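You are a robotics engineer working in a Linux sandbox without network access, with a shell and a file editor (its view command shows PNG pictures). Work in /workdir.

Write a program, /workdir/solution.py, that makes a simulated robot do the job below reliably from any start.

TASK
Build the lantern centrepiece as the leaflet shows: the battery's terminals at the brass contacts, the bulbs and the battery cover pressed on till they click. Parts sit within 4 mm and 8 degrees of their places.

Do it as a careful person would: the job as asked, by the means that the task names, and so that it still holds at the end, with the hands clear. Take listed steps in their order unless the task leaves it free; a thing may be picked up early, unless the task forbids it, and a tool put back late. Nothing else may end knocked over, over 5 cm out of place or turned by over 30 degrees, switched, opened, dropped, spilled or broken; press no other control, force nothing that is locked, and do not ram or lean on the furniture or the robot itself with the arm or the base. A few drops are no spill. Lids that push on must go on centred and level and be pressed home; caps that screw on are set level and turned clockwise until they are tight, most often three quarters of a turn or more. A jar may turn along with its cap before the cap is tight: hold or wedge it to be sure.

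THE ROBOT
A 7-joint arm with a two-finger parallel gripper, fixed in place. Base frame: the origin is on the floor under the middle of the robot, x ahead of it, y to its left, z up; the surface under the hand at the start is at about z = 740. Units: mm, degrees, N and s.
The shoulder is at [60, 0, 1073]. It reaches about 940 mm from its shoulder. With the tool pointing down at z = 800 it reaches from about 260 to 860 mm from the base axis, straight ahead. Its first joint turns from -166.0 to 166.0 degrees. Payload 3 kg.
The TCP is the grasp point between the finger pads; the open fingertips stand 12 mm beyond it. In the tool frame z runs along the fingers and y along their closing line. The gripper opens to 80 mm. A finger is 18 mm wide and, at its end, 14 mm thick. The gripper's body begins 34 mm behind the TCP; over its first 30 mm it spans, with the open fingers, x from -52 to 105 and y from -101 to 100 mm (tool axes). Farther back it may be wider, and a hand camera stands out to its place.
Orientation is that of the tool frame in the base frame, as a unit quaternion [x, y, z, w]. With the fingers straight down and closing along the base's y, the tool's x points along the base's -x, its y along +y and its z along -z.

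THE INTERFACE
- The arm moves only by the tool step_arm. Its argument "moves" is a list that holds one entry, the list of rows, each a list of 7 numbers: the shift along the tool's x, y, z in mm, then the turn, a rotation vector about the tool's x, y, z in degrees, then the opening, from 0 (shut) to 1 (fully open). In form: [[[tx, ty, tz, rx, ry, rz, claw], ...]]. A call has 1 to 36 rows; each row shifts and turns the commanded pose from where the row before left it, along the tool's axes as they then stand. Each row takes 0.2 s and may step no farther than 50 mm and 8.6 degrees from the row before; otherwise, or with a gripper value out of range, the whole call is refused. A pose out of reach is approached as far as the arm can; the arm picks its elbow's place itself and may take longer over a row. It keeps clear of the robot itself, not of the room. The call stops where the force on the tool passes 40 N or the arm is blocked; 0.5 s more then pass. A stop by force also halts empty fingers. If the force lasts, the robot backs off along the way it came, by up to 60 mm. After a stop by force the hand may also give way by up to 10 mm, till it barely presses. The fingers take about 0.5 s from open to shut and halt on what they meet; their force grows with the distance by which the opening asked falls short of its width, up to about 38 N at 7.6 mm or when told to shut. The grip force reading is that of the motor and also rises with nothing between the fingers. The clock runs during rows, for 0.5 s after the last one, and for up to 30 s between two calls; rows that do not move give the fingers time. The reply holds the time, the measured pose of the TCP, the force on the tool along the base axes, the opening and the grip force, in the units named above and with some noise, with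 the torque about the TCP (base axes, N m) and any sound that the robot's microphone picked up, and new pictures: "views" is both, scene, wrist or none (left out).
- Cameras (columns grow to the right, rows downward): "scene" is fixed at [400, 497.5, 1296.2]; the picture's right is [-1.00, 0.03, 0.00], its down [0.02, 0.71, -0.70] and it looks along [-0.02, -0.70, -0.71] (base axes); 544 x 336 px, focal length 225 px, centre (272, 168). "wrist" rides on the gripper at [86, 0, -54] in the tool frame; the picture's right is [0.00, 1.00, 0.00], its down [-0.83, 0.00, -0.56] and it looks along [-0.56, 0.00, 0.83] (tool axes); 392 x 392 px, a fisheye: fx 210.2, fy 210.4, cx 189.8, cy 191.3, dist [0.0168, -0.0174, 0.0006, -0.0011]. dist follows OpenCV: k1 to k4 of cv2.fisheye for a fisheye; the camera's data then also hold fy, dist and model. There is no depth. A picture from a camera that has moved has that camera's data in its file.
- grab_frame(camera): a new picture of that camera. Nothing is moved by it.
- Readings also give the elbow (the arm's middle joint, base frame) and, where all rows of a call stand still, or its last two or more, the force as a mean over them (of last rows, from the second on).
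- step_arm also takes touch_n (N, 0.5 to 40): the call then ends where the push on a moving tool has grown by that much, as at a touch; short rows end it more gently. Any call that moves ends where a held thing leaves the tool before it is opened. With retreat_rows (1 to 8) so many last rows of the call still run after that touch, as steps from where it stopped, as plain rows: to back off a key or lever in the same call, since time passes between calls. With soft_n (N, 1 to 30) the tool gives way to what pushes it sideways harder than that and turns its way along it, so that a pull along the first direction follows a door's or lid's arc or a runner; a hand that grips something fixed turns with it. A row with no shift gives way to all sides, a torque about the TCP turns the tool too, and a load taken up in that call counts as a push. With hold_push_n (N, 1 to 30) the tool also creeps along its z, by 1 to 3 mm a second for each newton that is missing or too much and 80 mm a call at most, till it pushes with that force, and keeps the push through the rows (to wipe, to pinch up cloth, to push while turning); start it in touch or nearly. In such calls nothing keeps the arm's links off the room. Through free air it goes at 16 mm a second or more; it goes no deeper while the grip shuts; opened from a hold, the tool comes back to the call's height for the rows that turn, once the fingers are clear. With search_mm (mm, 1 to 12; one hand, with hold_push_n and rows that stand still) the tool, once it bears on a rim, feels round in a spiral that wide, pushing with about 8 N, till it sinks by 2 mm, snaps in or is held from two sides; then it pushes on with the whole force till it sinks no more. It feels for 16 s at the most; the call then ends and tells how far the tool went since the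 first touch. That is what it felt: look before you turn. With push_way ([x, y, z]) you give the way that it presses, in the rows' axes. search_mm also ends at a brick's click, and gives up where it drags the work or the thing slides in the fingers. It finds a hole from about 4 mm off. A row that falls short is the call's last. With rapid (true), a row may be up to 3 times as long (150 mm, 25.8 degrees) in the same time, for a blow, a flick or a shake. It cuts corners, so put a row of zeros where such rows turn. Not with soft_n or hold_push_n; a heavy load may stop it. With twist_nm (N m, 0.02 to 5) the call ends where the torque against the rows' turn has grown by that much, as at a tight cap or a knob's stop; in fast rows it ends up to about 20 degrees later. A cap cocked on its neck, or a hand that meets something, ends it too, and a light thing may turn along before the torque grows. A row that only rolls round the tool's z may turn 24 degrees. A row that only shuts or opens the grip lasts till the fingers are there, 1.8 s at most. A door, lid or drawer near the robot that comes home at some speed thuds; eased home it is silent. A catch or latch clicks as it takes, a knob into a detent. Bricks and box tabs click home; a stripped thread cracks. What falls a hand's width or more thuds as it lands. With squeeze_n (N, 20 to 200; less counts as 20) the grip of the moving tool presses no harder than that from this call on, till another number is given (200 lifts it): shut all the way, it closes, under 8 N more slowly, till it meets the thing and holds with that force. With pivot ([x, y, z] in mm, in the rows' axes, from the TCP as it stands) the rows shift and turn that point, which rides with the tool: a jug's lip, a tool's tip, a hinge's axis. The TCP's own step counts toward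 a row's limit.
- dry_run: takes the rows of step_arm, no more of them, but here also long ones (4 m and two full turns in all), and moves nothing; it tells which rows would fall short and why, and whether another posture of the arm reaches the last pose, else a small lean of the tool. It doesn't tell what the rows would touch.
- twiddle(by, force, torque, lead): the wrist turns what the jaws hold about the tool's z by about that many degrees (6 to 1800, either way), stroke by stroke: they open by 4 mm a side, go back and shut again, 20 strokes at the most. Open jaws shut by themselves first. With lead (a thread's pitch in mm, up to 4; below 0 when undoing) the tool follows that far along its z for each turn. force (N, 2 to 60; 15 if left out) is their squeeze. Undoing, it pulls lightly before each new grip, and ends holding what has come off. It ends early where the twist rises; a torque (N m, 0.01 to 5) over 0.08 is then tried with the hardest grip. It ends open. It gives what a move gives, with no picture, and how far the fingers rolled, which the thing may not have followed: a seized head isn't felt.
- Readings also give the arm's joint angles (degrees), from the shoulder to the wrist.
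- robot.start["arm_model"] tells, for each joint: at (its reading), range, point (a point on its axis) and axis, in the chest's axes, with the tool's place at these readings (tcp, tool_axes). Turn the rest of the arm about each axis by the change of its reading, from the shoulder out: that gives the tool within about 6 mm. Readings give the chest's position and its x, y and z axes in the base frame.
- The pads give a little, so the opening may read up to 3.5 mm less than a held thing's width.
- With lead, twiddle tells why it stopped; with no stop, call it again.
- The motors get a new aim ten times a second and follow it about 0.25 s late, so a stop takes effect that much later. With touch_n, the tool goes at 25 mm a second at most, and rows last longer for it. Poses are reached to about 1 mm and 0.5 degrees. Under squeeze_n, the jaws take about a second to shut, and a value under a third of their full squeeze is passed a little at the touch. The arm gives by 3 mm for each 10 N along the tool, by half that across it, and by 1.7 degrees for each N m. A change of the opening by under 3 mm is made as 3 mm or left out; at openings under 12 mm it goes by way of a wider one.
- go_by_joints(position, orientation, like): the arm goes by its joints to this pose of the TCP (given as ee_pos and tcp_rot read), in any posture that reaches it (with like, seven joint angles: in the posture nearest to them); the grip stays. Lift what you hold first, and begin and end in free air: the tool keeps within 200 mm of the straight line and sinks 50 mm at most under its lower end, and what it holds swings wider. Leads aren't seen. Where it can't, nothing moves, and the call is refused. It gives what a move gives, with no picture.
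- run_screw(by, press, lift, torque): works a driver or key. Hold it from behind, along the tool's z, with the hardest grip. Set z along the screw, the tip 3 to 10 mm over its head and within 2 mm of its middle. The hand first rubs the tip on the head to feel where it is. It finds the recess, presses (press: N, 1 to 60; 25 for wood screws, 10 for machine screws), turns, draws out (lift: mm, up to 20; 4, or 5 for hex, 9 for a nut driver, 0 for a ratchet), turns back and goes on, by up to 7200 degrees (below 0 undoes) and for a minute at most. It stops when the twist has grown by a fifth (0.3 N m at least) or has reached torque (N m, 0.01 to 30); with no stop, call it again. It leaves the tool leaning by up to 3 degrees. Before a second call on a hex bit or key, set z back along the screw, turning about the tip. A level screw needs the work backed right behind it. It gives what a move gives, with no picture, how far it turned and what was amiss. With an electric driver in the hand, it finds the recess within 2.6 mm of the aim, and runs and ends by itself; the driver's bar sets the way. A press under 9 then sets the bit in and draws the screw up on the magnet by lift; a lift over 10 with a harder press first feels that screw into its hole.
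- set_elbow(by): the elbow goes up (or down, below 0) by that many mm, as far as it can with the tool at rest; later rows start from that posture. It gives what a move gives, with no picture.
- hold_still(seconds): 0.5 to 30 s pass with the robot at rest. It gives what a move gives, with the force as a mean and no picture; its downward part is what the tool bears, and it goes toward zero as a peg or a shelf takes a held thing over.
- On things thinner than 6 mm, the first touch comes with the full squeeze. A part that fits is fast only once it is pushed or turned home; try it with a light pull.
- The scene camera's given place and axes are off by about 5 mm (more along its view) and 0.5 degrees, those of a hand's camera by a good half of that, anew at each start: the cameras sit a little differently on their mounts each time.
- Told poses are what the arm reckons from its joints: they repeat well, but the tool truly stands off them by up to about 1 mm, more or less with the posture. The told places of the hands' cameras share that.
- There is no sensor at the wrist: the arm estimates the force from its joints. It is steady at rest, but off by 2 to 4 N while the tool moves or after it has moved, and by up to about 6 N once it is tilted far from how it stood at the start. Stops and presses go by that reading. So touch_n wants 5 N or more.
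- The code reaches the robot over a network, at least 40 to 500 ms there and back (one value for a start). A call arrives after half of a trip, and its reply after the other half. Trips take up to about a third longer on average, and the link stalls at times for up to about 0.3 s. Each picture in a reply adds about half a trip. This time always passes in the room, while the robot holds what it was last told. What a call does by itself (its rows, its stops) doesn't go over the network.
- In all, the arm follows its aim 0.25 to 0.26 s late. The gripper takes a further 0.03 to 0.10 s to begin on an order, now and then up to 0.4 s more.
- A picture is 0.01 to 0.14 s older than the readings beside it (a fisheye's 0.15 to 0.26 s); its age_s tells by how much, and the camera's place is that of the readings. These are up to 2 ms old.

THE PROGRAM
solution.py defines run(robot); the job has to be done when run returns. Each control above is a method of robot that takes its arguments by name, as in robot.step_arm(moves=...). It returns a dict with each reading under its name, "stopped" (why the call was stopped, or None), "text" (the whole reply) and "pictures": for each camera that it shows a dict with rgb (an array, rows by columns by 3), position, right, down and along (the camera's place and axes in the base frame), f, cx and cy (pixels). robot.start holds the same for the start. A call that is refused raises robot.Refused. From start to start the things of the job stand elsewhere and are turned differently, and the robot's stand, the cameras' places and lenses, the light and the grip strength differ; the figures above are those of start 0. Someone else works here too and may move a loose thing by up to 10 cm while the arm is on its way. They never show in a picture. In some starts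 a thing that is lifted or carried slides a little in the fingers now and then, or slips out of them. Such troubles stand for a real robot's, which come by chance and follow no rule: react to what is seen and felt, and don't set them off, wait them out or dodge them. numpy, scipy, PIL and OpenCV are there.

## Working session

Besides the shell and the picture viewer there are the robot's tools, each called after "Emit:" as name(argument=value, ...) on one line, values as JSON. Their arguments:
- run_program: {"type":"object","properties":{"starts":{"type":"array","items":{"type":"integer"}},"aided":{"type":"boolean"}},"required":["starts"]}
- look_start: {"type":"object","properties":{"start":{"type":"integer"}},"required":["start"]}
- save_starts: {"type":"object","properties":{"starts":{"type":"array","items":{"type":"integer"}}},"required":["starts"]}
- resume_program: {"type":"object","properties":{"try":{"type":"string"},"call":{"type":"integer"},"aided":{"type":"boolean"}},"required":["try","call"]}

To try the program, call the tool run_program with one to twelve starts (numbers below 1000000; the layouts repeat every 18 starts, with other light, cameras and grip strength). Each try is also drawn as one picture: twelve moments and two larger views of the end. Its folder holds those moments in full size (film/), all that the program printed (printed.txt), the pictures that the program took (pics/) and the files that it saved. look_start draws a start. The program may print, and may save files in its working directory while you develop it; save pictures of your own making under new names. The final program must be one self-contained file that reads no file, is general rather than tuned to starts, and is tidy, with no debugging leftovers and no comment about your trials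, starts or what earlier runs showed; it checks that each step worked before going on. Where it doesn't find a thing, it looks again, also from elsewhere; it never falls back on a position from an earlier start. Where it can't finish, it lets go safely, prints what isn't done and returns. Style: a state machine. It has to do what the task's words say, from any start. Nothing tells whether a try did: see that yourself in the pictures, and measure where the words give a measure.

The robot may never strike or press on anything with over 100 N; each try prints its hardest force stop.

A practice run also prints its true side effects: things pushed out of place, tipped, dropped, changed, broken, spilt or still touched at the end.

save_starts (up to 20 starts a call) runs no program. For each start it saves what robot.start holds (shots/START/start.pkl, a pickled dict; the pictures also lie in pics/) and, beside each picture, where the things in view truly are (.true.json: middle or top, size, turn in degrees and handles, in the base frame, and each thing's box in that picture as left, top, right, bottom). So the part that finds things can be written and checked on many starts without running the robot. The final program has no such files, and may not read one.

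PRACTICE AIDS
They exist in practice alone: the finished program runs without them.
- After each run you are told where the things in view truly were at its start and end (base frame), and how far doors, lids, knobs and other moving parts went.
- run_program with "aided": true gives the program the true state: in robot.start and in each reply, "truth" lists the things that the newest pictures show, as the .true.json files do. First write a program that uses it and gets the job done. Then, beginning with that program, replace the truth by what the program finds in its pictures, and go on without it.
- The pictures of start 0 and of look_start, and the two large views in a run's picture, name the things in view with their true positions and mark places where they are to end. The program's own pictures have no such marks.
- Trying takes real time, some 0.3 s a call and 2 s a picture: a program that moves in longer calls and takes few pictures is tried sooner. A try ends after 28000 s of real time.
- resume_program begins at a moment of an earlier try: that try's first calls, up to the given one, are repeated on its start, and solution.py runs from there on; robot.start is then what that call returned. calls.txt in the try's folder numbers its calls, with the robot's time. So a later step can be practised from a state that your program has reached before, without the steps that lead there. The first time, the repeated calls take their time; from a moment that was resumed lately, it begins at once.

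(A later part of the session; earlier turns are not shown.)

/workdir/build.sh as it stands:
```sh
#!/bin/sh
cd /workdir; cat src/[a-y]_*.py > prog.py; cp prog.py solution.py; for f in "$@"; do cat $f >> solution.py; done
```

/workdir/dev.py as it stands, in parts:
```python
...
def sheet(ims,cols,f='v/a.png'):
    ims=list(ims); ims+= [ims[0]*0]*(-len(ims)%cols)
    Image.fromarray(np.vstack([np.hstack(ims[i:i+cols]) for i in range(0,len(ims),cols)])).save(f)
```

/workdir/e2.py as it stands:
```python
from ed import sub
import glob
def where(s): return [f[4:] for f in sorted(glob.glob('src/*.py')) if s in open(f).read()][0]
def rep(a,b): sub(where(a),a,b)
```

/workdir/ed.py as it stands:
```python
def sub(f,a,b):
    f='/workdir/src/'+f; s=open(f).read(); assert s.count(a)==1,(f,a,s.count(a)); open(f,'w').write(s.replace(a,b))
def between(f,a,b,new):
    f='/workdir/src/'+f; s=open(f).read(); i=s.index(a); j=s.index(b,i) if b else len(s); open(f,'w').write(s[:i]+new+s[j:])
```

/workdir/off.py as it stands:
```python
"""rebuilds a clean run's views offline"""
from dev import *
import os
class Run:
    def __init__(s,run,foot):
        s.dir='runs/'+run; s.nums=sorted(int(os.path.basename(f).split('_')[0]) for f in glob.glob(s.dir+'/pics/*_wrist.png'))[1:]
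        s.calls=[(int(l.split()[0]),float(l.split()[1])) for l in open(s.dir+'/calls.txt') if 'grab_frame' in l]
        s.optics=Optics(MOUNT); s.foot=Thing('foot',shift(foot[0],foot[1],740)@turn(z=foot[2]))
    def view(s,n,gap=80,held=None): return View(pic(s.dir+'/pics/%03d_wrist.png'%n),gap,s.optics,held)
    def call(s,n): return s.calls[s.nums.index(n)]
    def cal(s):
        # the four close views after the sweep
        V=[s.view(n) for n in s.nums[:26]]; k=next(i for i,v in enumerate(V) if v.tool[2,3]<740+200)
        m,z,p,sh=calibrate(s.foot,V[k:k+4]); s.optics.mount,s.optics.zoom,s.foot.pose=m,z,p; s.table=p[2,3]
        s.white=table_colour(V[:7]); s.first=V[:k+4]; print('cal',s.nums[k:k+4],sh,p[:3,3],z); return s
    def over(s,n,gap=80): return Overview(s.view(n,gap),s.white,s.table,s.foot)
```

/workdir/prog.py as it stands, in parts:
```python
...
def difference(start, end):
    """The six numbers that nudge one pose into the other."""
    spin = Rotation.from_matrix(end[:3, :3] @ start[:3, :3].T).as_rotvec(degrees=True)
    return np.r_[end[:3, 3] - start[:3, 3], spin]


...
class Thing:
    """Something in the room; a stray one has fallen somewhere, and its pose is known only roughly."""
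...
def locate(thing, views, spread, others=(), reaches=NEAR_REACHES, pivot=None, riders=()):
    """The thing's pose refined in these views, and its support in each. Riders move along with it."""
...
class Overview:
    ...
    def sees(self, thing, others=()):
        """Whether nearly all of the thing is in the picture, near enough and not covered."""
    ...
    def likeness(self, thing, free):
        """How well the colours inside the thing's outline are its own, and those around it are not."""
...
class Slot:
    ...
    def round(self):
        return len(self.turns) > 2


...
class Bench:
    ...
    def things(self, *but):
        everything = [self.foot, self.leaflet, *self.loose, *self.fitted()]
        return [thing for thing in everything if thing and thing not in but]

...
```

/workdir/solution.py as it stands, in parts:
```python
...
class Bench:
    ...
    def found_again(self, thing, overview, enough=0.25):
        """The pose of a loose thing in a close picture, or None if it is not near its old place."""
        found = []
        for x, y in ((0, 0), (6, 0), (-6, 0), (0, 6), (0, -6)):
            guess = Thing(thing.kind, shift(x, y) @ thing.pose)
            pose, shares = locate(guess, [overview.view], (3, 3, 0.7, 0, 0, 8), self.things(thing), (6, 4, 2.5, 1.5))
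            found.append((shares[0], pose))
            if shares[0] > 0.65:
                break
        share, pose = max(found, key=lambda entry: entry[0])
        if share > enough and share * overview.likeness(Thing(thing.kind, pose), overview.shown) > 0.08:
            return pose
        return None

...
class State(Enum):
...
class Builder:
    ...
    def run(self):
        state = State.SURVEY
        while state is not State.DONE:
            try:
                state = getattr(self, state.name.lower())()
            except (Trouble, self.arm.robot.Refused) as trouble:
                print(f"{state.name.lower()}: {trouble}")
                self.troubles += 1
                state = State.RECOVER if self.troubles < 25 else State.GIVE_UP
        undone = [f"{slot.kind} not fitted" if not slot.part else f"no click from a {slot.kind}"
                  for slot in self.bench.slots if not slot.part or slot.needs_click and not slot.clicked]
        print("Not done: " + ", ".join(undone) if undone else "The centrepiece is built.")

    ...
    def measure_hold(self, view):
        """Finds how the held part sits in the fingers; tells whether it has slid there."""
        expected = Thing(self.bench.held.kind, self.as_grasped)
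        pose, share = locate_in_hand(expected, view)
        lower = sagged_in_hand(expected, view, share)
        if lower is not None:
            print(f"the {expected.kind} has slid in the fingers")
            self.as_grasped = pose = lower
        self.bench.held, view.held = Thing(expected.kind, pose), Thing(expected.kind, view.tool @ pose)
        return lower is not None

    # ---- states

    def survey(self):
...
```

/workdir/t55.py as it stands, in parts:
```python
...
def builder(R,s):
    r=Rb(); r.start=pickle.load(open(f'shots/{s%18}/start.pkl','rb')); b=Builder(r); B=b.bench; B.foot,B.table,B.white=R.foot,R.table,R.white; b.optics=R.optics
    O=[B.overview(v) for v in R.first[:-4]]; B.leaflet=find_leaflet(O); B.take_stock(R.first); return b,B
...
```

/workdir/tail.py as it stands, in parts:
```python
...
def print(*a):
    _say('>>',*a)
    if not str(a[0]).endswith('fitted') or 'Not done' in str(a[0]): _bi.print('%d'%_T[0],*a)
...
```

View /workdir/v/a.png

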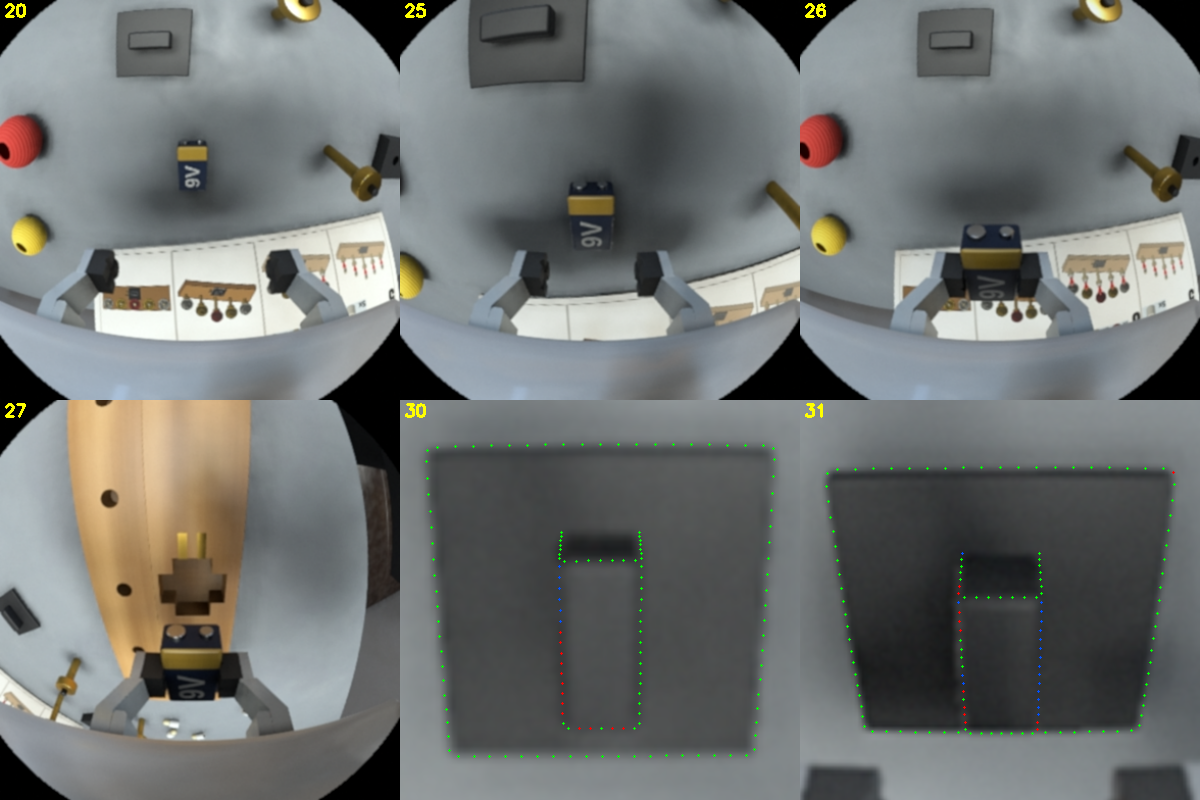

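```bash
cd /workdir && export OMP_NUM_THREADS=1 OPENBLAS_NUM_THREADS=1 && cat > t74.py <<'EOF'
from t55 import *
ims=[]
for s,foot,kind in ((225,(467,41,-115),'cover'),(226,(613,98,-91),'cover'),(227,(517,85,-95),'cover'),(229,(480,195,105),'cover'),(228,(591,67,-88),'battery')):
    R=Run('036_start%d'%s,foot).cal(); b,B=builder(R,s)
    c=[t for t in B.loose if t.kind==kind]
    if not c: print(s,'not mapped'); continue
    c=c[0]; k=len(R.first); shown=0
    for n in R.nums[k:k+16]:
        o=R.over(n,70)
        if not o.sees(c,B.things(c)) or norm(o.view.tool[:3,3]-c.centre)>240: continue
        p,sh=locate(c,[o.view],(3,3,.7,0,0,8),B.things(c),(6,4,2.5,1.5)); lk=o.likeness(Thing(kind,p),o.shown)
        print('  ',s,n,'tool',(o.view.tool[:3,3]-c.centre).round(),'share %.2f like %.2f'%(sh[0],lk),difference(c.pose,p).round(1)[[0,1,5]], 'FAIL' if sh[0]*lk<.08 or sh[0]<.45 else '')
        if (sh[0]*lk<.08 or sh[0]<.45) and not shown: shown=1; im=o.view.image.astype(np.uint8).copy(); cv2.putText(im,'%d %d'%(s,n),(4,16),0,.55,(255,0,255),2); ims.append(im)
sheet(ims,4)
EOF
python t74.py
```

```text
cal [68, 72, 76, 80] 0.9322018101625541 [468.22  40.9  740.08] 1.0018857311657876
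   225 85 tool [111.  26. 117.] share 0.71 like 0.11 [ 0.1 -0.4 -0.4] FAIL
   225 99 tool [111.  26. 117.] share 0.75 like 0.11 [ 0.3 -0.3 -0.2] 
   225 112 tool [111.  25. 117.] share 0.75 like 0.09 [ 0.3 -0.5 -0.3] FAIL
   225 136 tool [ -0.  -1. 120.] share 0.79 like 0.93 [ 0.2 -0.2 -0.2] 
   225 139 tool [ 1.  0. 47.] share 0.71 like 0.92 [ 0.2  0.  -0. ] 
   225 148 tool [  0.  -1. 120.] share 0.00 like 0.00 [-0.  -0.3  0.4] FAIL
cal [66, 70, 73, 77] 0.934141756784894 [613.77  97.99 740.46] 1.001531491443634
   226 118 tool [  0.   0. 121.] share 0.77 like 0.97 [-0.   0.2 -0.1] 
   226 121 tool [ 1.  1. 47.] share 0.15 like 0.02 [-0.5  1.4  3.3] FAIL
   226 137 tool [-18.  71. 122.] share 0.12 like 0.00 [ 1.9 -0.2  3.6] FAIL
   226 140 tool [-17.  71.  47.] share 0.13 like 0.01 [-0.5  0.3 -1.2] FAIL
   226 149 tool [-18.  72. 122.] share 0.11 like 0.00 [-1.7  0.  -3. ] FAIL
   226 153 tool [-178.  -64.   83.] share 0.14 like 0.00 [1.1 0.8 4.7] FAIL
cal [70, 74, 77, 81] 0.9363480779129497 [516.79  85.52 740.1 ] 0.9990608647254787
   227 86 tool [-82. -80. 117.] share 0.85 like 0.83 [ 0.4 -0.1  0.1] 
   227 99 tool [-82. -80. 116.] share 0.85 like 0.81 [ 0.5 -0.  -0. ] 
   227 123 tool [ -0.  -0. 120.] share 0.75 like 0.80 [ 0.4  0.  -0.3] 
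   227 126 tool [-0.  0. 46.] share 0.07 like 0.04 [-0.6  1.4 -0.9] FAIL
   227 142 tool [-56. -37. 121.] share 0.06 like 0.04 [-0.7  1.4 -1.9] FAIL
   227 154 tool [-57. -37. 120.] share 0.10 like 0.23 [ 0.1 -1.1 -0.5] FAIL
cal [61, 65, 68, 72] 0.9321070767915686 [479.31 195.54 739.12] 1.0042699236280281
   229 95 tool [-207.   17.   95.] share 0.79 like 0.95 [-1.2  0.   0.1] 
   229 107 tool [-207.   16.   71.] share 0.87 like 0.97 [-1.2  0.3  0.1] 
   229 114 tool [ -0.   0. 120.] share 0.89 like 0.96 [ 0.3 -0.2  0.1] 
   229 118 tool [ 0. -1. 46.] share 0.17 like 0.01 [ 0.8 -0.8  1.6] FAIL
   229 134 tool [  0. -62. 122.] share 0.20 like 0.02 [ 0.9 -2.   3.4] FAIL
   229 137 tool [  1. -61.  49.] share 0.20 like 0.03 [-0.  -1.4  3.8] FAIL
   229 146 tool [  1. -62. 122.] share 0.16 like 0.00 [-0.1  1.1 -0.5] FAIL
cal [67, 71, 74, 78] 0.917544926048839 [592.    66.79 739.93] 1.0057889352059177
   228 82 tool [ -1.  -0. 121.] share 0.86 like 0.84 [-0.1 -0.4  0. ] 
   228 85 tool [-2. -1. 47.] share 0.05 like 0.00 [-1.3 -0.3  4.2] FAIL
   228 102 tool [-17.  81. 121.] share 0.06 like 0.00 [-3.9  1.   1.9] FAIL
   228 105 tool [-17.  81.  47.] share 0.10 like 0.00 [-0.5 -0.9  0.2] FAIL
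   228 114 tool [-16.  80. 120.] share 0.06 like 0.00 [ 0.5 -1.6  4.3] FAIL
   228 136 tool [ 18. 156. 124.] share 0.05 like 0.00 [ 2.3  0.6 -2.3] FAIL
   228 148 tool [ 17. 156. 123.] share 0.02 like 0.00 [-0.1 -1.   1.5] FAIL
```

View /workdir/v/a.png

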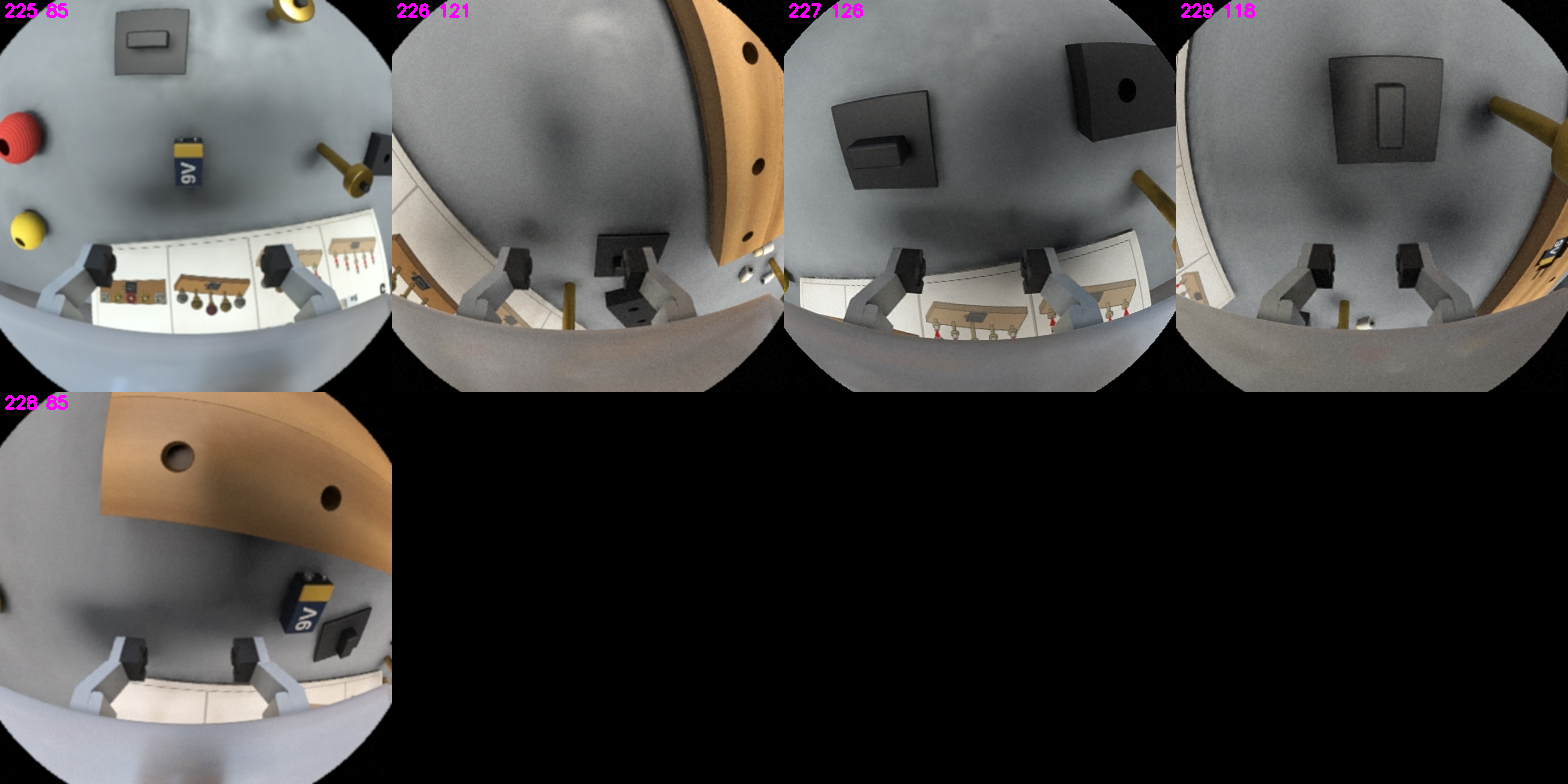

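```bash
cd /workdir && export OMP_NUM_THREADS=1 OPENBLAS_NUM_THREADS=1 && python - <<'EOF'
from e2 import *
rep('''            found.append((shares[0], pose))
            if shares[0] > 0.65:
                break
''','''            if shares[0] > 0.65:
                return pose
            found.append((shares[0], pose))
''')
rep('''        if lower is not None:
            print(f"the {expected.kind} has slid in the fingers")
            self.as_grasped = pose = lower
        self.bench.held, view.held = Thing(expected.kind, pose), Thing(expected.kind, view.tool @ pose)
        return lower is not None
''','''        if lower is not None:
            self.as_grasped = pose = lower
        self.bench.held, view.held = Thing(expected.kind, pose), Thing(expected.kind, view.tool @ pose)
        has_slid = norm(difference(expected.pose, self.as_grasped)) > 2.5
        if has_slid:
            print(f"the {expected.kind} has slid in the fingers")
        return has_slid
''')
rep('''                self.troubles += 1
                state = State.RECOVER if self.troubles < 25 else State.GIVE_UP
''','''                self.troubles += 1
                if state is State.GIVE_UP:
                    break
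                state = State.RECOVER if self.troubles < 25 else State.GIVE_UP
''')
EOF
./build.sh && python lint.py && diff v/final_v7.py solution.py; rm -rf src_v8; cp -r src src_v8; cp solution.py v/final_v8.py
```

```text
2177 lines
1383d1382
<             found.append((shares[0], pose))
1385c1384,1385
<                 break
---
>                 return pose
>             found.append((shares[0], pose))
1678a1679,1680
>                 if state is State.GIVE_UP:
>                     break
1820d1821
<             print(f"the {expected.kind} has slid in the fingers")
1823c1824,1827
<         return lower is not None
---
>         has_slid = norm(difference(expected.pose, self.as_grasped)) > 2.5
>         if has_slid:
>             print(f"the {expected.kind} has slid in the fingers")
>         return has_slid
```

Emit:
run_program(starts=[236,237,238,239,240,241,242,243,244,245,246,247])

```text
start 236: the program ran to its end; ended at 1365 s after 1088 calls; force stops 0; side effects: none; picture: runs/038_start236/film.png
truly, at the start (base frame, mm): oak centrepiece foot middle [465.0, 115.0, 754.0], turned 176.0 degrees; short stem middle [676.0, 282.0, 769.0], turned -126.0 degrees; small white lantern middle [649.0, -253.0, 763.0], turned -128.0 degrees; medium stem middle [733.0, 296.0, 781.0], turned 179.0 degrees; small yellow lantern middle [525.0, -28.0, 763.0], turned 180.0 degrees; long stem middle [518.0, 611.0, 794.0], turned -114.0 degrees; small red lantern middle [600.0, -55.0, 763.0], turned 90.0 degrees; medium stem middle [819.0, 443.0, 781.0], turned 178.0 degrees; small yellow lantern middle [674.0, -136.0, 763.0], turned -60.0 degrees; short stem middle [517.0, 243.0, 769.0], turned -139.0 degrees; small white lantern middle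 [447.0, -225.0, 763.0], turned 38.0 degrees; block battery middle [727.0, 18.0, 748.0], turned 2.0 degrees; lantern bulb middle [609.0, 239.0, 748.0], turned 20.0 degrees; lantern bulb middle [432.0, 373.0, 748.0], turned 26.0 degrees; lantern bulb middle [496.0, 457.0, 748.0], turned 19.0 degrees; lantern bulb middle [572.0, 343.0, 748.0], turned -165.0 degrees
truly, at the end (base frame, mm): oak centrepiece foot middle [464.0, 115.0, 754.0], turned 176.0 degrees; small white lantern middle [322.0, 95.0, 821.0], turned 93.0 degrees; medium stem middle [532.0, 80.0, 789.0], turned 144.0 degrees; small yellow lantern middle [532.0, 80.0, 846.0], turned 174.0 degrees; long stem middle [463.0, 85.0, 802.0], turned -162.0 degrees; small red lantern middle [462.0, 85.0, 871.0], turned 76.0 degrees; medium stem middle [393.0, 90.0, 789.0], turned 93.0 degrees; small yellow lantern middle [393.0, 90.0, 846.0], turned -46.0 degrees; short stem middle [323.0, 94.0, 777.0], turned -144.0 degrees; small white lantern middle [602.0, 76.0, 821.0], turned 61.0 degrees; lantern bulb middle [323.0, 94.0, 813.0], turned 84.0 degrees; battery cover middle [466.0, 138.0, 776.0], turned 176.0 degrees
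battery fitted
medium stem put aside
the cover is not where it was seen
cover fitted
short stem fitted
the short stem has slid in the fingers
short stem fitted
medium stem fitted
the medium stem has slid in the fingers
the medium stem is not where it was seen
medium stem put aside
medium stem fitted
long stem fitted
pressing the bulb home
bulb fitted
pressing the bulb home
bulb fitted
bulb fitted
pressing the bulb home
bulb fitted
bulb fitted
white lantern fitted
white lantern fitted
yellow lantern fitted
yellow lantern fitted
red lantern fitted
The centrepiece is built.

start 237: the program ran to its end; ended at 1053 s after 806 calls; force stops 0; side effects: none; picture: runs/038_start237/film.png
truly, at the start (base frame, mm): oak centrepiece foot middle [605.0, 138.0, 754.0], turned -99.0 degrees; short stem middle [606.0, 574.0, 769.0], turned -60.0 degrees; small white lantern middle [810.0, -115.0, 763.0], turned -71.0 degrees; medium stem middle [753.0, 134.0, 781.0], turned 22.0 degrees; small yellow lantern middle [610.0, -99.0, 763.0], turned -50.0 degrees; long stem middle [712.0, 581.0, 794.0], turned -128.0 degrees; small red lantern middle [696.0, -127.0, 763.0], turned -100.0 degrees; medium stem middle [759.0, 243.0, 781.0], turned 17.0 degrees; small yellow lantern middle [791.0, -258.0, 763.0], turned 39.0 degrees; short stem middle [842.0, 190.0, 769.0], turned 159.0 degrees; small white lantern middle [700.0, -303.0, 763.0], turned 48.0 degrees; block battery middle [853.0, 68.0, 748.0], turned 101.0 degrees; lantern bulb middle [480.0, 298.0, 748.0], turned -62.0 degrees; lantern bulb middle [594.0, 360.0, 748.0], turned 16.0 degrees; lantern bulb middle [626.0, 495.0, 748.0], turned -42.0 degrees; lantern bulb middle [684.0, 383.0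, 748.0], turned -97.0 degrees
truly, at the end (base frame, mm): oak centrepiece foot middle [605.0, 138.0, 754.0], turned -99.0 degrees; short stem middle [612.0, -5.0, 777.0], turned -112.0 degrees; small white lantern middle [612.0, -6.0, 821.0], turned -36.0 degrees; medium stem middle [647.0, 202.0, 789.0], turned 26.0 degrees; small yellow lantern middle [646.0, 202.0, 846.0], turned -101.0 degrees; long stem middle [635.0, 133.0, 802.0], turned 17.0 degrees; small red lantern middle [636.0, 133.0, 871.0], turned -60.0 degrees; medium stem middle [624.0, 64.0, 789.0], turned 15.0 degrees; small yellow lantern middle [623.0, 64.0, 846.0], turned 75.0 degrees; short stem middle [658.0, 271.0, 777.0], turned -166.0 degrees; small white lantern middle [658.0, 271.0, 821.0], turned 97.0 degrees; battery cover middle [583.0, 142.0, 776.0], turned 81.0 degrees
battery fitted
medium stem put aside
short stem put aside
cover fitted
short stem fitted
short stem fitted
the medium stem is not where it was seen
medium stem fitted
medium stem put aside
medium stem fitted
long stem fitted
bulb fitted
bulb fitted
bulb put aside
bulb fitted
bulb fitted
bulb put aside
bulb fitted
white lantern fitted
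white lantern fitted
yellow lantern fitted
yellow lantern fitted
red lantern fitted
The centrepiece is built.

start 238: the program ran to its end; ended at 815 s after 672 calls; force stops 0; side effects: none; picture: runs/038_start238/film.png
truly, at the start (base frame, mm): oak centrepiece foot middle [442.0, 150.0, 754.0], turned -179.0 degrees; short stem middle [639.0, 320.0, 769.0], turned -59.0 degrees; small white lantern middle [557.0, -214.0, 763.0], turned -134.0 degrees; medium stem middle [617.0, 562.0, 781.0], turned 179.0 degrees; small yellow lantern middle [491.0, -49.0, 763.0], turned 36.0 degrees; long stem middle [426.0, 355.0, 794.0], turned -83.0 degrees; small red lantern middle [753.0, -99.0, 763.0], turned 107.0 degrees; medium stem middle [665.0, 385.0, 781.0], turned -136.0 degrees; small yellow lantern middle [722.0, -238.0, 763.0], turned 127.0 degrees; short stem middle [751.0, 119.0, 769.0], turned -24.0 degrees; small white lantern middle [351.0, -202.0, 763.0], turned -42.0 degrees; block battery middle [635.0, -58.0, 748.0], turned -134.0 degrees; lantern bulb middle [438.0, 259.0, 748.0], turned -74.0 degrees; lantern bulb middle [460.0, 408.0, 748.0], turned -29.0 degrees; lantern bulb middle [383.0, 434.0, 748.0], turned -161.0 degrees; lantern bulb middle [580.0, 241.0, 754.0], turned 56.0 degrees
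truly, at the end (base frame, mm): oak centrepiece foot middle [442.0, 150.0, 754.0], turned -179.0 degrees; small white lantern middle [582.0, 121.0, 821.0], turned -105.0 degrees; medium stem middle [372.0, 119.0, 789.0], turned -18.0 degrees; small yellow lantern middle [373.0, 119.0, 846.0], turned 169.0 degrees; long stem middle [443.0, 120.0, 802.0], turned -132.0 degrees; small red lantern middle [443.0, 120.0, 871.0], turned 109.0 degrees; small yellow lantern middle [513.0, 120.0, 846.0], turned 144.0 degrees; small white lantern middle [302.0, 118.0, 821.0], turned 35.0 degrees; lantern bulb middle [302.0, 118.0, 813.0], turned 89.0 degrees; lantern bulb middle [372.0, 119.0, 838.0], turned 108.0 degrees; battery cover middle [442.0, 173.0, 776.0], turned -179.0 degrees; stem holder middle [720.0, 410.0, 750.0], turned -90.0 degrees
battery fitted
cover fitted
short stem fitted
short stem fitted
medium stem fitted
medium stem fitted
long stem fitted
bulb fitted
bulb fitted
bulb fitted
bulb fitted
bulb fitted
white lantern fitted
white lantern fitted
yellow lantern fitted
yellow lantern fitted
red lantern fitted
The centrepiece is built.

start 239: the program ran to its end; ended at 1145 s after 750 calls; force stops 0; side effects: none; picture: runs/038_start239/film.png
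truly, at the start (base frame, mm): oak centrepiece foot middle [541.0, 136.0, 754.0], turned -87.0 degrees; short stem middle [462.0, 403.0, 769.0], turned -8.0 degrees; small white lantern middle [560.0, -202.0, 763.0], turned 174.0 degrees; medium stem middle [556.0, 448.0, 781.0], turned -174.0 degrees; small yellow lantern middle [565.0, -99.0, 763.0], turned -108.0 degrees; long stem middle [799.0, 506.0, 794.0], turned 129.0 degrees; small red lantern middle [669.0, 12.0, 763.0], turned -177.0 degrees; medium stem middle [620.0, 550.0, 781.0], turned 11.0 degrees; small yellow lantern middle [806.0, -95.0, 763.0], turned -75.0 degrees; short stem middle [739.0, 285.0, 769.0], turned -43.0 degrees; small white lantern middle [652.0, -276.0, 763.0], turned -108.0 degrees; block battery middle [749.0, 16.0, 748.0], turned -17.0 degrees; lantern bulb middle [620.0, 383.0, 754.0], turned 91.0 degrees; lantern bulb middle [518.0, 517.0, 748.0], turned 12.0 degrees; lantern bulb middle [567.0, 627.0, 748.0], turned 85.0 degrees; lantern bulb middle [578.0, 371.0, 748.0], turned -176.0 degrees
truly, at the end (base frame, mm): oak centrepiece foot middle [541.0, 136.0, 754.0], turned -87.0 degrees; short stem middle [564.0, 277.0, 777.0], turned -24.0 degrees; small white lantern middle [580.0, -3.0, 821.0], turned -137.0 degrees; medium stem middle [568.0, 207.0, 789.0], turned 156.0 degrees; small yellow lantern middle [576.0, 67.0, 846.0], turned -119.0 degrees; long stem middle [571.0, 138.0, 802.0], turned -68.0 degrees; small red lantern middle [573.0, 138.0, 871.0], turned 66.0 degrees; medium stem middle [576.0, 67.0, 789.0], turned -30.0 degrees; small yellow lantern middle [568.0, 206.0, 846.0], turned -30.0 degrees; short stem middle [580.0, -2.0, 777.0], turned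 -69.0 degrees; small white lantern middle [564.0, 276.0, 821.0], turned -43.0 degrees; battery cover middle [519.0, 134.0, 776.0], turned 94.0 degrees; stem holder middle [720.0, 460.0, 750.0], turned -90.0 degrees
battery fitted
cover fitted
short stem fitted
short stem fitted
medium stem fitted
medium stem fitted
long stem fitted
bulb fitted
bulb fitted
bulb put aside
bulb fitted
the bulb is not where it was seen
bulb fitted
bulb put aside
bulb fitted
white lantern fitted
white lantern fitted
yellow lantern fitted
yellow lantern fitted
red lantern fitted
The centrepiece is built.

start 240: the program ran to its end; ended at 899 s after 711 calls; force stops 0; side effects: none; picture: runs/038_start240/film.png
truly, at the start (base frame, mm): oak centrepiece foot middle [465.0, 148.0, 754.0], turned -170.0 degrees; short stem middle [548.0, 575.0, 769.0], turned -169.0 degrees; small white lantern middle [671.0, -206.0, 763.0], turned 29.0 degrees; medium stem middle [676.0, 143.0, 781.0], turned 101.0 degrees; small yellow lantern middle [413.0, -20.0, 763.0], turned -115.0 degrees; long stem middle [584.0, 486.0, 794.0], turned 80.0 degrees; small red lantern middle [520.0, -56.0, 763.0], turned -20.0 degrees; medium stem middle [617.0, 592.0, 781.0], turned 51.0 degrees; small yellow lantern middle [678.0, -51.0, 763.0], turned -84.0 degrees; short stem middle [778.0, 328.0, 769.0], turned 172.0 degrees; small white lantern middle [605.0, -54.0, 763.0], turned 92.0 degrees; block battery middle [724.0, 82.0, 748.0], turned -3.0 degrees; lantern bulb middle [459.0, 270.0, 748.0], turned -126.0 degrees; lantern bulb middle [579.0, 312.0, 748.0], turned 95.0 degrees; lantern bulb middle [492.0, 356.0, 748.0], turned 116.0 degrees; lantern bulb middle [521.0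, 294.0, 748.0], turned -179.0 degrees
truly, at the end (base frame, mm): oak centrepiece foot middle [465.0, 148.0, 754.0], turned -170.0 degrees; small white lantern middle [608.0, 143.0, 821.0], turned 56.0 degrees; medium stem middle [539.0, 131.0, 789.0], turned 99.0 degrees; small yellow lantern middle [402.0, 106.0, 846.0], turned -90.0 degrees; long stem middle [470.0, 118.0, 802.0], turned 41.0 degrees; small red lantern middle [469.0, 117.0, 871.0], turned -7.0 degrees; medium stem middle [402.0, 106.0, 789.0], turned 167.0 degrees; small yellow lantern middle [539.0, 130.0, 846.0], turned -75.0 degrees; small white lantern middle [331.0, 93.0, 821.0], turned -15.0 degrees; lantern bulb middle [332.0, 93.0, 813.0], turned 111.0 degrees; battery cover middle [461.0, 170.0, 776.0], turned 10.0 degrees
battery fitted
cover fitted
short stem fitted
short stem fitted
medium stem fitted
medium stem fitted
long stem fitted
bulb fitted
bulb fitted
bulb fitted
bulb fitted
bulb fitted
white lantern fitted
white lantern fitted
yellow lantern fitted
yellow lantern fitted
red lantern fitted
The centrepiece is built.

start 241: the program ran to its end; ended at 938 s after 755 calls; force stops 0; side effects: none; picture: runs/038_start241/film.png
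truly, at the start (base frame, mm): oak centrepiece foot middle [570.0, 73.0, 754.0], turned 99.0 degrees; short stem middle [665.0, 502.0, 769.0], turned -10.0 degrees; small white lantern middle [782.0, -257.0, 763.0], turned -103.0 degrees; medium stem middle [661.0, 450.0, 781.0], turned -25.0 degrees; small yellow lantern middle [541.0, -187.0, 763.0], turned -22.0 degrees; long stem middle [476.0, 307.0, 794.0], turned -30.0 degrees; small red lantern middle [666.0, -169.0, 763.0], turned -157.0 degrees; medium stem middle [650.0, 300.0, 781.0], turned -151.0 degrees; small yellow lantern middle [825.0, -133.0, 763.0], turned -133.0 degrees; short stem middle [724.0, 59.0, 769.0], turned 104.0 degrees; small white lantern middle [616.0, -328.0, 763.0], turned 31.0 degrees; block battery middle [720.0, -2.0, 748.0], turned 3.0 degrees; lantern bulb middle [571.0, 372.0, 748.0], turned -170.0 degrees; lantern bulb middle [646.0, 348.0, 748.0], turned 2.0 degrees; lantern bulb middle [567.0, 416.0, 748.0], turned 35.0 degrees; lantern bulb middle [702.0, 357.0, 748.0], turned 93.0 degrees
truly, at the end (base frame, mm): oak centrepiece foot middle [570.0, 73.0, 754.0], turned 99.0 degrees; small white lantern middle [520.0, 207.0, 821.0], turned -50.0 degrees; medium stem middle [530.0, 137.0, 789.0], turned -45.0 degrees; small yellow lantern middle [551.0, -1.0, 846.0], turned 19.0 degrees; long stem middle [540.0, 68.0, 802.0], turned -64.0 degrees; small red lantern middle [541.0, 68.0, 871.0], turned -101.0 degrees; medium stem middle [551.0, -1.0, 789.0], turned 176.0 degrees; small yellow lantern middle [530.0, 137.0, 846.0], turned -80.0 degrees; short stem middle [562.0, -70.0, 777.0], turned 87.0 degrees; small white lantern middle [563.0, -70.0, 821.0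], turned 101.0 degrees; lantern bulb middle [530.0, 137.0, 838.0], turned 17.0 degrees; battery cover middle [593.0, 76.0, 776.0], turned 99.0 degrees; stem holder middle [770.0, 410.0, 750.0], turned -90.0 degrees
battery fitted
cover fitted
short stem fitted
short stem fitted
medium stem fitted
medium stem fitted
long stem fitted
bulb put aside
bulb fitted
bulb put aside
bulb fitted
bulb fitted
bulb put aside
bulb fitted
bulb put aside
bulb fitted
white lantern fitted
white lantern fitted
yellow lantern fitted
yellow lantern fitted
red lantern fitted
The centrepiece is built.

start 242: the program ran to its end; ended at 988 s after 710 calls; force stops 0; side effects: none; picture: runs/038_start242/film.png
truly, at the start (base frame, mm): oak centrepiece foot middle [531.0, 134.0, 754.0], turned 3.0 degrees; short stem middle [627.0, 384.0, 769.0], turned 35.0 degrees; small white lantern middle [628.0, -196.0, 763.0], turned 162.0 degrees; medium stem middle [565.0, 505.0, 781.0], turned -154.0 degrees; small yellow lantern middle [499.0, -47.0, 763.0], turned 137.0 degrees; long stem middle [854.0, 377.0, 794.0], turned -32.0 degrees; small red lantern middle [642.0, -40.0, 763.0], turned -163.0 degrees; medium stem middle [648.0, 558.0, 781.0], turned 123.0 degrees; small yellow lantern middle [758.0, -169.0, 763.0], turned -174.0 degrees; short stem middle [687.0, 377.0, 769.0], turned 83.0 degrees; small white lantern middle [484.0, -173.0, 763.0], turned -13.0 degrees; block battery middle [733.0, -11.0, 748.0], turned -74.0 degrees; lantern bulb middle [557.0, 311.0, 748.0], turned 111.0 degrees; lantern bulb middle [398.0, 321.0, 748.0], turned 12.0 degrees; lantern bulb middle [411.0, 550.0, 748.0], turned -109.0 degrees; lantern bulb middle [547.0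, 437.0, 748.0], turned -35.0 degrees
truly, at the end (base frame, mm): oak centrepiece foot middle [531.0, 134.0, 754.0], turned 3.0 degrees; small white lantern middle [389.0, 156.0, 821.0], turned -180.0 degrees; medium stem middle [459.0, 161.0, 789.0], turned -180.0 degrees; small yellow lantern middle [598.0, 168.0, 846.0], turned 140.0 degrees; long stem middle [529.0, 164.0, 802.0], turned 154.0 degrees; small red lantern middle [530.0, 165.0, 871.0], turned -162.0 degrees; medium stem middle [599.0, 169.0, 789.0], turned 104.0 degrees; small yellow lantern middle [459.0, 161.0, 846.0], turned -157.0 degrees; small white lantern middle [669.0, 173.0, 821.0], turned 5.0 degrees; lantern bulb middle [459.0, 161.0, 838.0], turned -108.0 degrees; lantern bulb middle [389.0, 157.0, 813.0], turned 108.0 degrees; battery cover middle [532.0, 112.0, 776.0], turned -177.0 degrees; stem holder middle [720.0, 460.0, 750.0], turned -90.0 degrees
battery fitted
cover fitted
short stem fitted
short stem fitted
medium stem fitted
medium stem fitted
long stem fitted
pressing the bulb home
bulb fitted
pressing the bulb home
bulb fitted
bulb fitted
bulb fitted
bulb fitted
white lantern fitted
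white lantern fitted
yellow lantern fitted
yellow lantern fitted
red lantern fitted
The centrepiece is built.

start 243: the program ran to its end; ended at 821 s after 652 calls; force stops 0; side effects: none; picture: runs/038_start243/film.png
truly, at the start (base frame, mm): oak centrepiece foot middle [467.0, 41.0, 754.0], turned -115.0 degrees; short stem middle [645.0, 100.0, 769.0], turned -17.0 degrees; small white lantern middle [715.0, -272.0, 763.0], turned 109.0 degrees; medium stem middle [770.0, 164.0, 781.0], turned -29.0 degrees; small yellow lantern middle [480.0, -207.0, 763.0], turned -51.0 degrees; long stem middle [642.0, 450.0, 794.0], turned -3.0 degrees; small red lantern middle [733.0, -149.0, 763.0], turned -167.0 degrees; medium stem middle [718.0, 545.0, 781.0], turned 51.0 degrees; small yellow lantern middle [863.0, -209.0, 763.0], turned 139.0 degrees; short stem middle [667.0, 285.0, 769.0], turned 23.0 degrees; small white lantern middle [716.0, -363.0, 763.0], turned -170.0 degrees; block battery middle [782.0, 23.0, 748.0], turned 178.0 degrees; lantern bulb middle [472.0, 325.0, 748.0], turned 107.0 degrees; lantern bulb middle [601.0, 395.0, 748.0], turned -3.0 degrees; lantern bulb middle [551.0, 530.0, 748.0], turned 108.0 degrees; lantern bulb middle [639.0, 354.0, 748.0], turned -143.0 degrees
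truly, at the end (base frame, mm): oak centrepiece foot middle [467.0, 41.0, 754.0], turned -115.0 degrees; short stem middle [435.0, -98.0, 777.0], turned -73.0 degrees; small white lantern middle [555.0, 154.0, 821.0], turned 127.0 degrees; medium stem middle [525.0, 91.0, 789.0], turned -39.0 degrees; small yellow lantern middle [526.0, 91.0, 846.0], turned -3.0 degrees; long stem middle [495.0, 28.0, 802.0], turned -35.0 degrees; small red lantern middle [495.0, 28.0, 871.0], turned -148.0 degrees; medium stem middle [465.0, -36.0, 789.0], turned -157.0 degrees; small yellow lantern middle [466.0, -36.0, 846.0], turned -82.0 degrees; short stem middle [555.0, 154.0, 777.0], turned 15.0 degrees; small white lantern middle [434.0, -99.0, 821.0], turned -128.0 degrees; battery cover middle [447.0, 51.0, 776.0], turned 64.0 degrees
battery fitted
cover fitted
short stem fitted
short stem fitted
medium stem fitted
medium stem fitted
long stem fitted
bulb fitted
bulb fitted
bulb fitted
bulb fitted
bulb fitted
white lantern fitted
white lantern fitted
yellow lantern fitted
yellow lantern fitted
red lantern fitted
The centrepiece is built.

start 244: the program ran to its end; ended at 906 s after 723 calls; force stops 0; side effects: none; picture: runs/038_start244/film.png
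truly, at the start (base frame, mm): oak centrepiece foot middle [613.0, 98.0, 754.0], turned -91.0 degrees; short stem middle [699.0, 518.0, 769.0], turned -4.0 degrees; small white lantern middle [741.0, -250.0, 763.0], turned -68.0 degrees; medium stem middle [822.0, 257.0, 781.0], turned -25.0 degrees; small yellow lantern middle [607.0, -178.0, 763.0], turned 69.0 degrees; long stem middle [589.0, 578.0, 794.0], turned -6.0 degrees; small red lantern middle [796.0, -104.0, 763.0], turned -78.0 degrees; medium stem middle [557.0, 383.0, 781.0], turned -7.0 degrees; small yellow lantern middle [842.0, -232.0, 763.0], turned -73.0 degrees; short stem middle [701.0, 466.0, 769.0], turned -34.0 degrees; small white lantern middle [524.0, -284.0, 763.0], turned -69.0 degrees; block battery middle [807.0, -8.0, 748.0], turned 155.0 degrees; lantern bulb middle [475.0, 230.0, 748.0], turned -142.0 degrees; lantern bulb middle [501.0, 334.0, 748.0], turned -70.0 degrees; lantern bulb middle [550.0, 435.0, 748.0], turned 170.0 degrees; lantern bulb middle [597.0, 317.0, 748.0], turned -1.0 degrees
truly, at the end (base frame, mm): oak centrepiece foot middle [613.0, 98.0, 754.0], turned -91.0 degrees; short stem middle [640.0, -42.0, 777.0], turned -19.0 degrees; small white lantern middle [640.0, -43.0, 821.0], turned -25.0 degrees; medium stem middle [642.0, 27.0, 789.0], turned -42.0 degrees; small yellow lantern middle [645.0, 167.0, 846.0], turned 113.0 degrees; long stem middle [643.0, 97.0, 802.0], turned -39.0 degrees; small red lantern middle [644.0, 97.0, 871.0], turned -37.0 degrees; medium stem middle [645.0, 168.0, 789.0], turned -25.0 degrees; small yellow lantern middle [643.0, 28.0, 846.0], turned -14.0 degrees; small white lantern middle [648.0, 237.0, 821.0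], turned -11.0 degrees; battery cover middle [591.0, 99.0, 776.0], turned -91.0 degrees; stem holder middle [770.0, 410.0, 750.0], turned -90.0 degrees; leaflet middle [960.0, 194.0, 873.0], turned -89.0 degrees
battery fitted
cover fitted
short stem fitted
short stem fitted
medium stem fitted
medium stem fitted
long stem fitted
bulb fitted
bulb fitted
bulb put aside
bulb fitted
bulb fitted
bulb put aside
bulb fitted
white lantern fitted
white lantern fitted
yellow lantern fitted
yellow lantern fitted
red lantern fitted
The centrepiece is built.

start 245: the program ran to its end; ended at 1259 s after 765 calls; force stops 0; side effects: none; picture: runs/038_start245/film.png
truly, at the start (base frame, mm): oak centrepiece foot middle [517.0, 85.0, 754.0], turned -95.0 degrees; short stem middle [520.0, 457.0, 769.0], turned -120.0 degrees; small white lantern middle [706.0, -314.0, 763.0], turned 63.0 degrees; medium stem middle [664.0, 534.0, 781.0], turned -33.0 degrees; small yellow lantern middle [573.0, -144.0, 763.0], turned 47.0 degrees; long stem middle [458.0, 526.0, 794.0], turned -16.0 degrees; small red lantern middle [722.0, -184.0, 763.0], turned -117.0 degrees; medium stem middle [791.0, 293.0, 781.0], turned -59.0 degrees; small yellow lantern middle [829.0, -177.0, 763.0], turned 132.0 degrees; short stem middle [741.0, 564.0, 769.0], turned 78.0 degrees; small white lantern middle [571.0, -251.0, 763.0], turned 101.0 degrees; block battery middle [697.0, 87.0, 748.0], turned -21.0 degrees; lantern bulb middle [563.0, 310.0, 748.0], turned -175.0 degrees; lantern bulb middle [492.0, 307.0, 748.0], turned 2.0 degrees; lantern bulb middle [576.0, 471.0, 748.0], turned -28.0 degrees; lantern bulb middle [612.0, 336.0, 748.0], turned -25.0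 degrees
truly, at the end (base frame, mm): oak centrepiece foot middle [517.0, 85.0, 754.0], turned -95.0 degrees; small white lantern middle [535.0, -58.0, 821.0], turned 119.0 degrees; medium stem middle [554.0, 152.0, 789.0], turned -60.0 degrees; small yellow lantern middle [554.0, 151.0, 846.0], turned -1.0 degrees; long stem middle [547.0, 82.0, 802.0], turned -59.0 degrees; small red lantern middle [548.0, 82.0, 871.0], turned -80.0 degrees; medium stem middle [541.0, 13.0, 789.0], turned -73.0 degrees; small yellow lantern middle [542.0, 14.0, 846.0], turned 158.0 degrees; short stem middle [535.0, -57.0, 777.0], turned -149.0 degrees; small white lantern middle [559.0, 221.0, 821.0], turned 155.0 degrees; battery cover middle [494.0, 87.0, 776.0], turned -95.0 degrees; stem holder middle [720.0, 360.0, 750.0], turned -90.0 degrees
battery fitted
cover fitted
short stem fitted
medium stem put aside
the short stem has slid in the fingers
short stem fitted
medium stem fitted
medium stem fitted
long stem fitted
bulb fitted
bulb fitted
bulb fitted
bulb put aside
bulb fitted
bulb put aside
bulb fitted
white lantern fitted
white lantern fitted
yellow lantern fitted
yellow lantern fitted
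red lantern fitted
The centrepiece is built.

start 246: the program ran to its end; ended at 1113 s after 806 calls; force stops 0; side effects: none; picture: runs/038_start246/film.png
truly, at the start (base frame, mm): oak centrepiece foot middle [591.0, 67.0, 754.0], turned -88.0 degrees; short stem middle [777.0, 275.0, 769.0], turned 175.0 degrees; small white lantern middle [674.0, -401.0, 763.0], turned -130.0 degrees; medium stem middle [579.0, 540.0, 781.0], turned -29.0 degrees; small yellow lantern middle [384.0, -90.0, 763.0], turned -17.0 degrees; long stem middle [850.0, 370.0, 794.0], turned -90.0 degrees; small red lantern middle [572.0, -220.0, 763.0], turned 98.0 degrees; medium stem middle [587.0, 293.0, 781.0], turned 15.0 degrees; small yellow lantern middle [744.0, -243.0, 763.0], turned -151.0 degrees; short stem middle [374.0, 342.0, 769.0], turned 52.0 degrees; small white lantern middle [453.0, -335.0, 763.0], turned 87.0 degrees; block battery middle [711.0, -51.0, 748.0], turned -169.0 degrees; lantern bulb middle [498.0, 131.0, 748.0], turned -71.0 degrees; lantern bulb middle [642.0, 350.0, 748.0], turned 77.0 degrees; lantern bulb middle [542.0, 416.0, 748.0], turned -179.0 degrees; lantern bulb middle [537.0, 298.0, 748.0], turned 132.0 degrees
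truly, at the end (base frame, mm): oak centrepiece foot middle [591.0, 67.0, 754.0], turned -88.0 degrees; short stem middle [627.0, -72.0, 777.0], turned -170.0 degrees; small white lantern middle [617.0, 208.0, 821.0], turned -68.0 degrees; medium stem middle [624.0, -2.0, 789.0], turned -67.0 degrees; small yellow lantern middle [624.0, -3.0, 846.0], turned 24.0 degrees; long stem middle [622.0, 67.0, 802.0], turned 83.0 degrees; small red lantern middle [623.0, 67.0, 871.0], turned 151.0 degrees; medium stem middle [619.0, 138.0, 789.0], turned -2.0 degrees; small yellow lantern middle [621.0, 138.0, 846.0], turned -103.0 degrees; short stem middle [617.0, 208.0, 777.0], turned 36.0 degrees; small white lantern middle [628.0, -73.0, 821.0], turned 119.0 degrees; battery cover middle [569.0, 66.0, 776.0], turned -88.0 degrees; stem holder middle [720.0, 360.0, 750.0], turned -90.0 degrees; leaflet middle [911.0, 92.0, 873.0], turned -89.0 degrees
battery fitted
cover fitted
short stem fitted
short stem fitted
medium stem fitted
medium stem fitted
long stem fitted
bulb fitted
bulb fitted
bulb fitted
bulb put aside
bulb fitted
bulb put aside
bulb fitted
white lantern fitted
grasp: the white lantern is no longer between the fingers
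white lantern fitted
yellow lantern fitted
yellow lantern fitted
red lantern fitted
The centrepiece is built.

start 247: the program ran to its end; ended at 1150 s after 736 calls; force stops 0; side effects: none; picture: runs/038_start247/film.png
truly, at the start (base frame, mm): oak centrepiece foot middle [480.0, 195.0, 754.0], turned 105.0 degrees; short stem middle [650.0, 508.0, 769.0], turned -179.0 degrees; small white lantern middle [697.0, -171.0, 763.0], turned 172.0 degrees; medium stem middle [643.0, 101.0, 781.0], turned -13.0 degrees; small yellow lantern middle [574.0, -59.0, 763.0], turned -63.0 degrees; long stem middle [576.0, 433.0, 794.0], turned 40.0 degrees; small red lantern middle [728.0, -15.0, 763.0], turned 26.0 degrees; medium stem middle [702.0, 339.0, 781.0], turned 53.0 degrees; small yellow lantern middle [864.0, -110.0, 763.0], turned 20.0 degrees; short stem middle [707.0, 601.0, 769.0], turned 128.0 degrees; small white lantern middle [576.0, -140.0, 763.0], turned -173.0 degrees; block battery middle [757.0, 64.0, 748.0], turned -126.0 degrees; lantern bulb middle [699.0, 448.0, 748.0], turned -14.0 degrees; lantern bulb middle [515.0, 493.0, 748.0], turned 6.0 degrees; lantern bulb middle [623.0, 607.0, 748.0], turned -99.0 degrees; lantern bulb middle [668.0, 396.0, 748.0], turned 55.0 degrees
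truly, at the end (base frame, mm): oak centrepiece foot middle [480.0, 195.0, 754.0], turned 105.0 degrees; short stem middle [487.0, 52.0, 777.0], turned 134.0 degrees; small white lantern middle [488.0, 51.0, 821.0], turned -127.0 degrees; medium stem middle [469.0, 119.0, 789.0], turned -10.0 degrees; small yellow lantern middle [469.0, 120.0, 846.0], turned 13.0 degrees; long stem middle [450.0, 187.0, 802.0], turned 37.0 degrees; small red lantern middle [452.0, 187.0, 871.0], turned 74.0 degrees; medium stem middle [432.0, 255.0, 789.0], turned 72.0 degrees; small yellow lantern middle [431.0, 255.0, 846.0], turned 110.0 degrees; short stem middle [414.0, 323.0, 777.0], turned -50.0 degrees; small white lantern middle [414.0, 323.0, 821.0], turned -143.0 degrees; battery cover middle [501.0, 201.0, 776.0], turned 106.0 degrees
battery put aside
battery fitted
cover fitted
short stem fitted
long stem put aside
short stem fitted
medium stem fitted
medium stem fitted
long stem fitted
bulb fitted
bulb fitted
bulb fitted
bulb put aside
bulb fitted
bulb fitted
white lantern fitted
white lantern fitted
yellow lantern fitted
yellow lantern fitted
red lantern fitted
The centrepiece is built.
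```

```bash
cd /workdir && export OMP_NUM_THREADS=1 OPENBLAS_NUM_THREADS=1 && F="{236:(465,115,176),237:(605,138,-99),238:(442,150,-179),239:(541,136,-87),240:(465,148,-170),241:(570,73,99),242:(531,134,3),243:(467,41,-115),244:(613,98,-91),245:(517,85,-95),246:(591,67,-88),247:(480,195,105)}" && python t70b.py 038 "$F" && python -c "
from PIL import Image
Image.open('v/a.png').resize((1200,675)).save('v/b.png')" && python t72.py 038 "$F"
```

```text
236 [ 0.2 -0.4  0.4  0.4 -0.3]
237 [-0.2 -0.5 -0.4 -0.4 -0.4]
238 [-0.1  0.  -0.4 -0.3 -0.7]
239 [-0.5 -0.1  0.1 -0.6  0.2]
240 [-0.7  0.1 -0.1 -1.  -1.1]
241 [-0.1 -0.1  0.1  0.   0.1]
242 [-0.2  0.2 -0.   0.2 -0.3]
243 [ 0.1  0.3  0.1 -0.2 -0.1]
244 [-0.4 -0.1 -0.3 -0.4 -0.8]
245 [ 0.2  0.6 -1.   0.9  1.3]
246 [ 0.1  0.  -0.2  0.  -0.1]
247 [-0.3 -0.1 -0.9 -0.4 -0.5]
```

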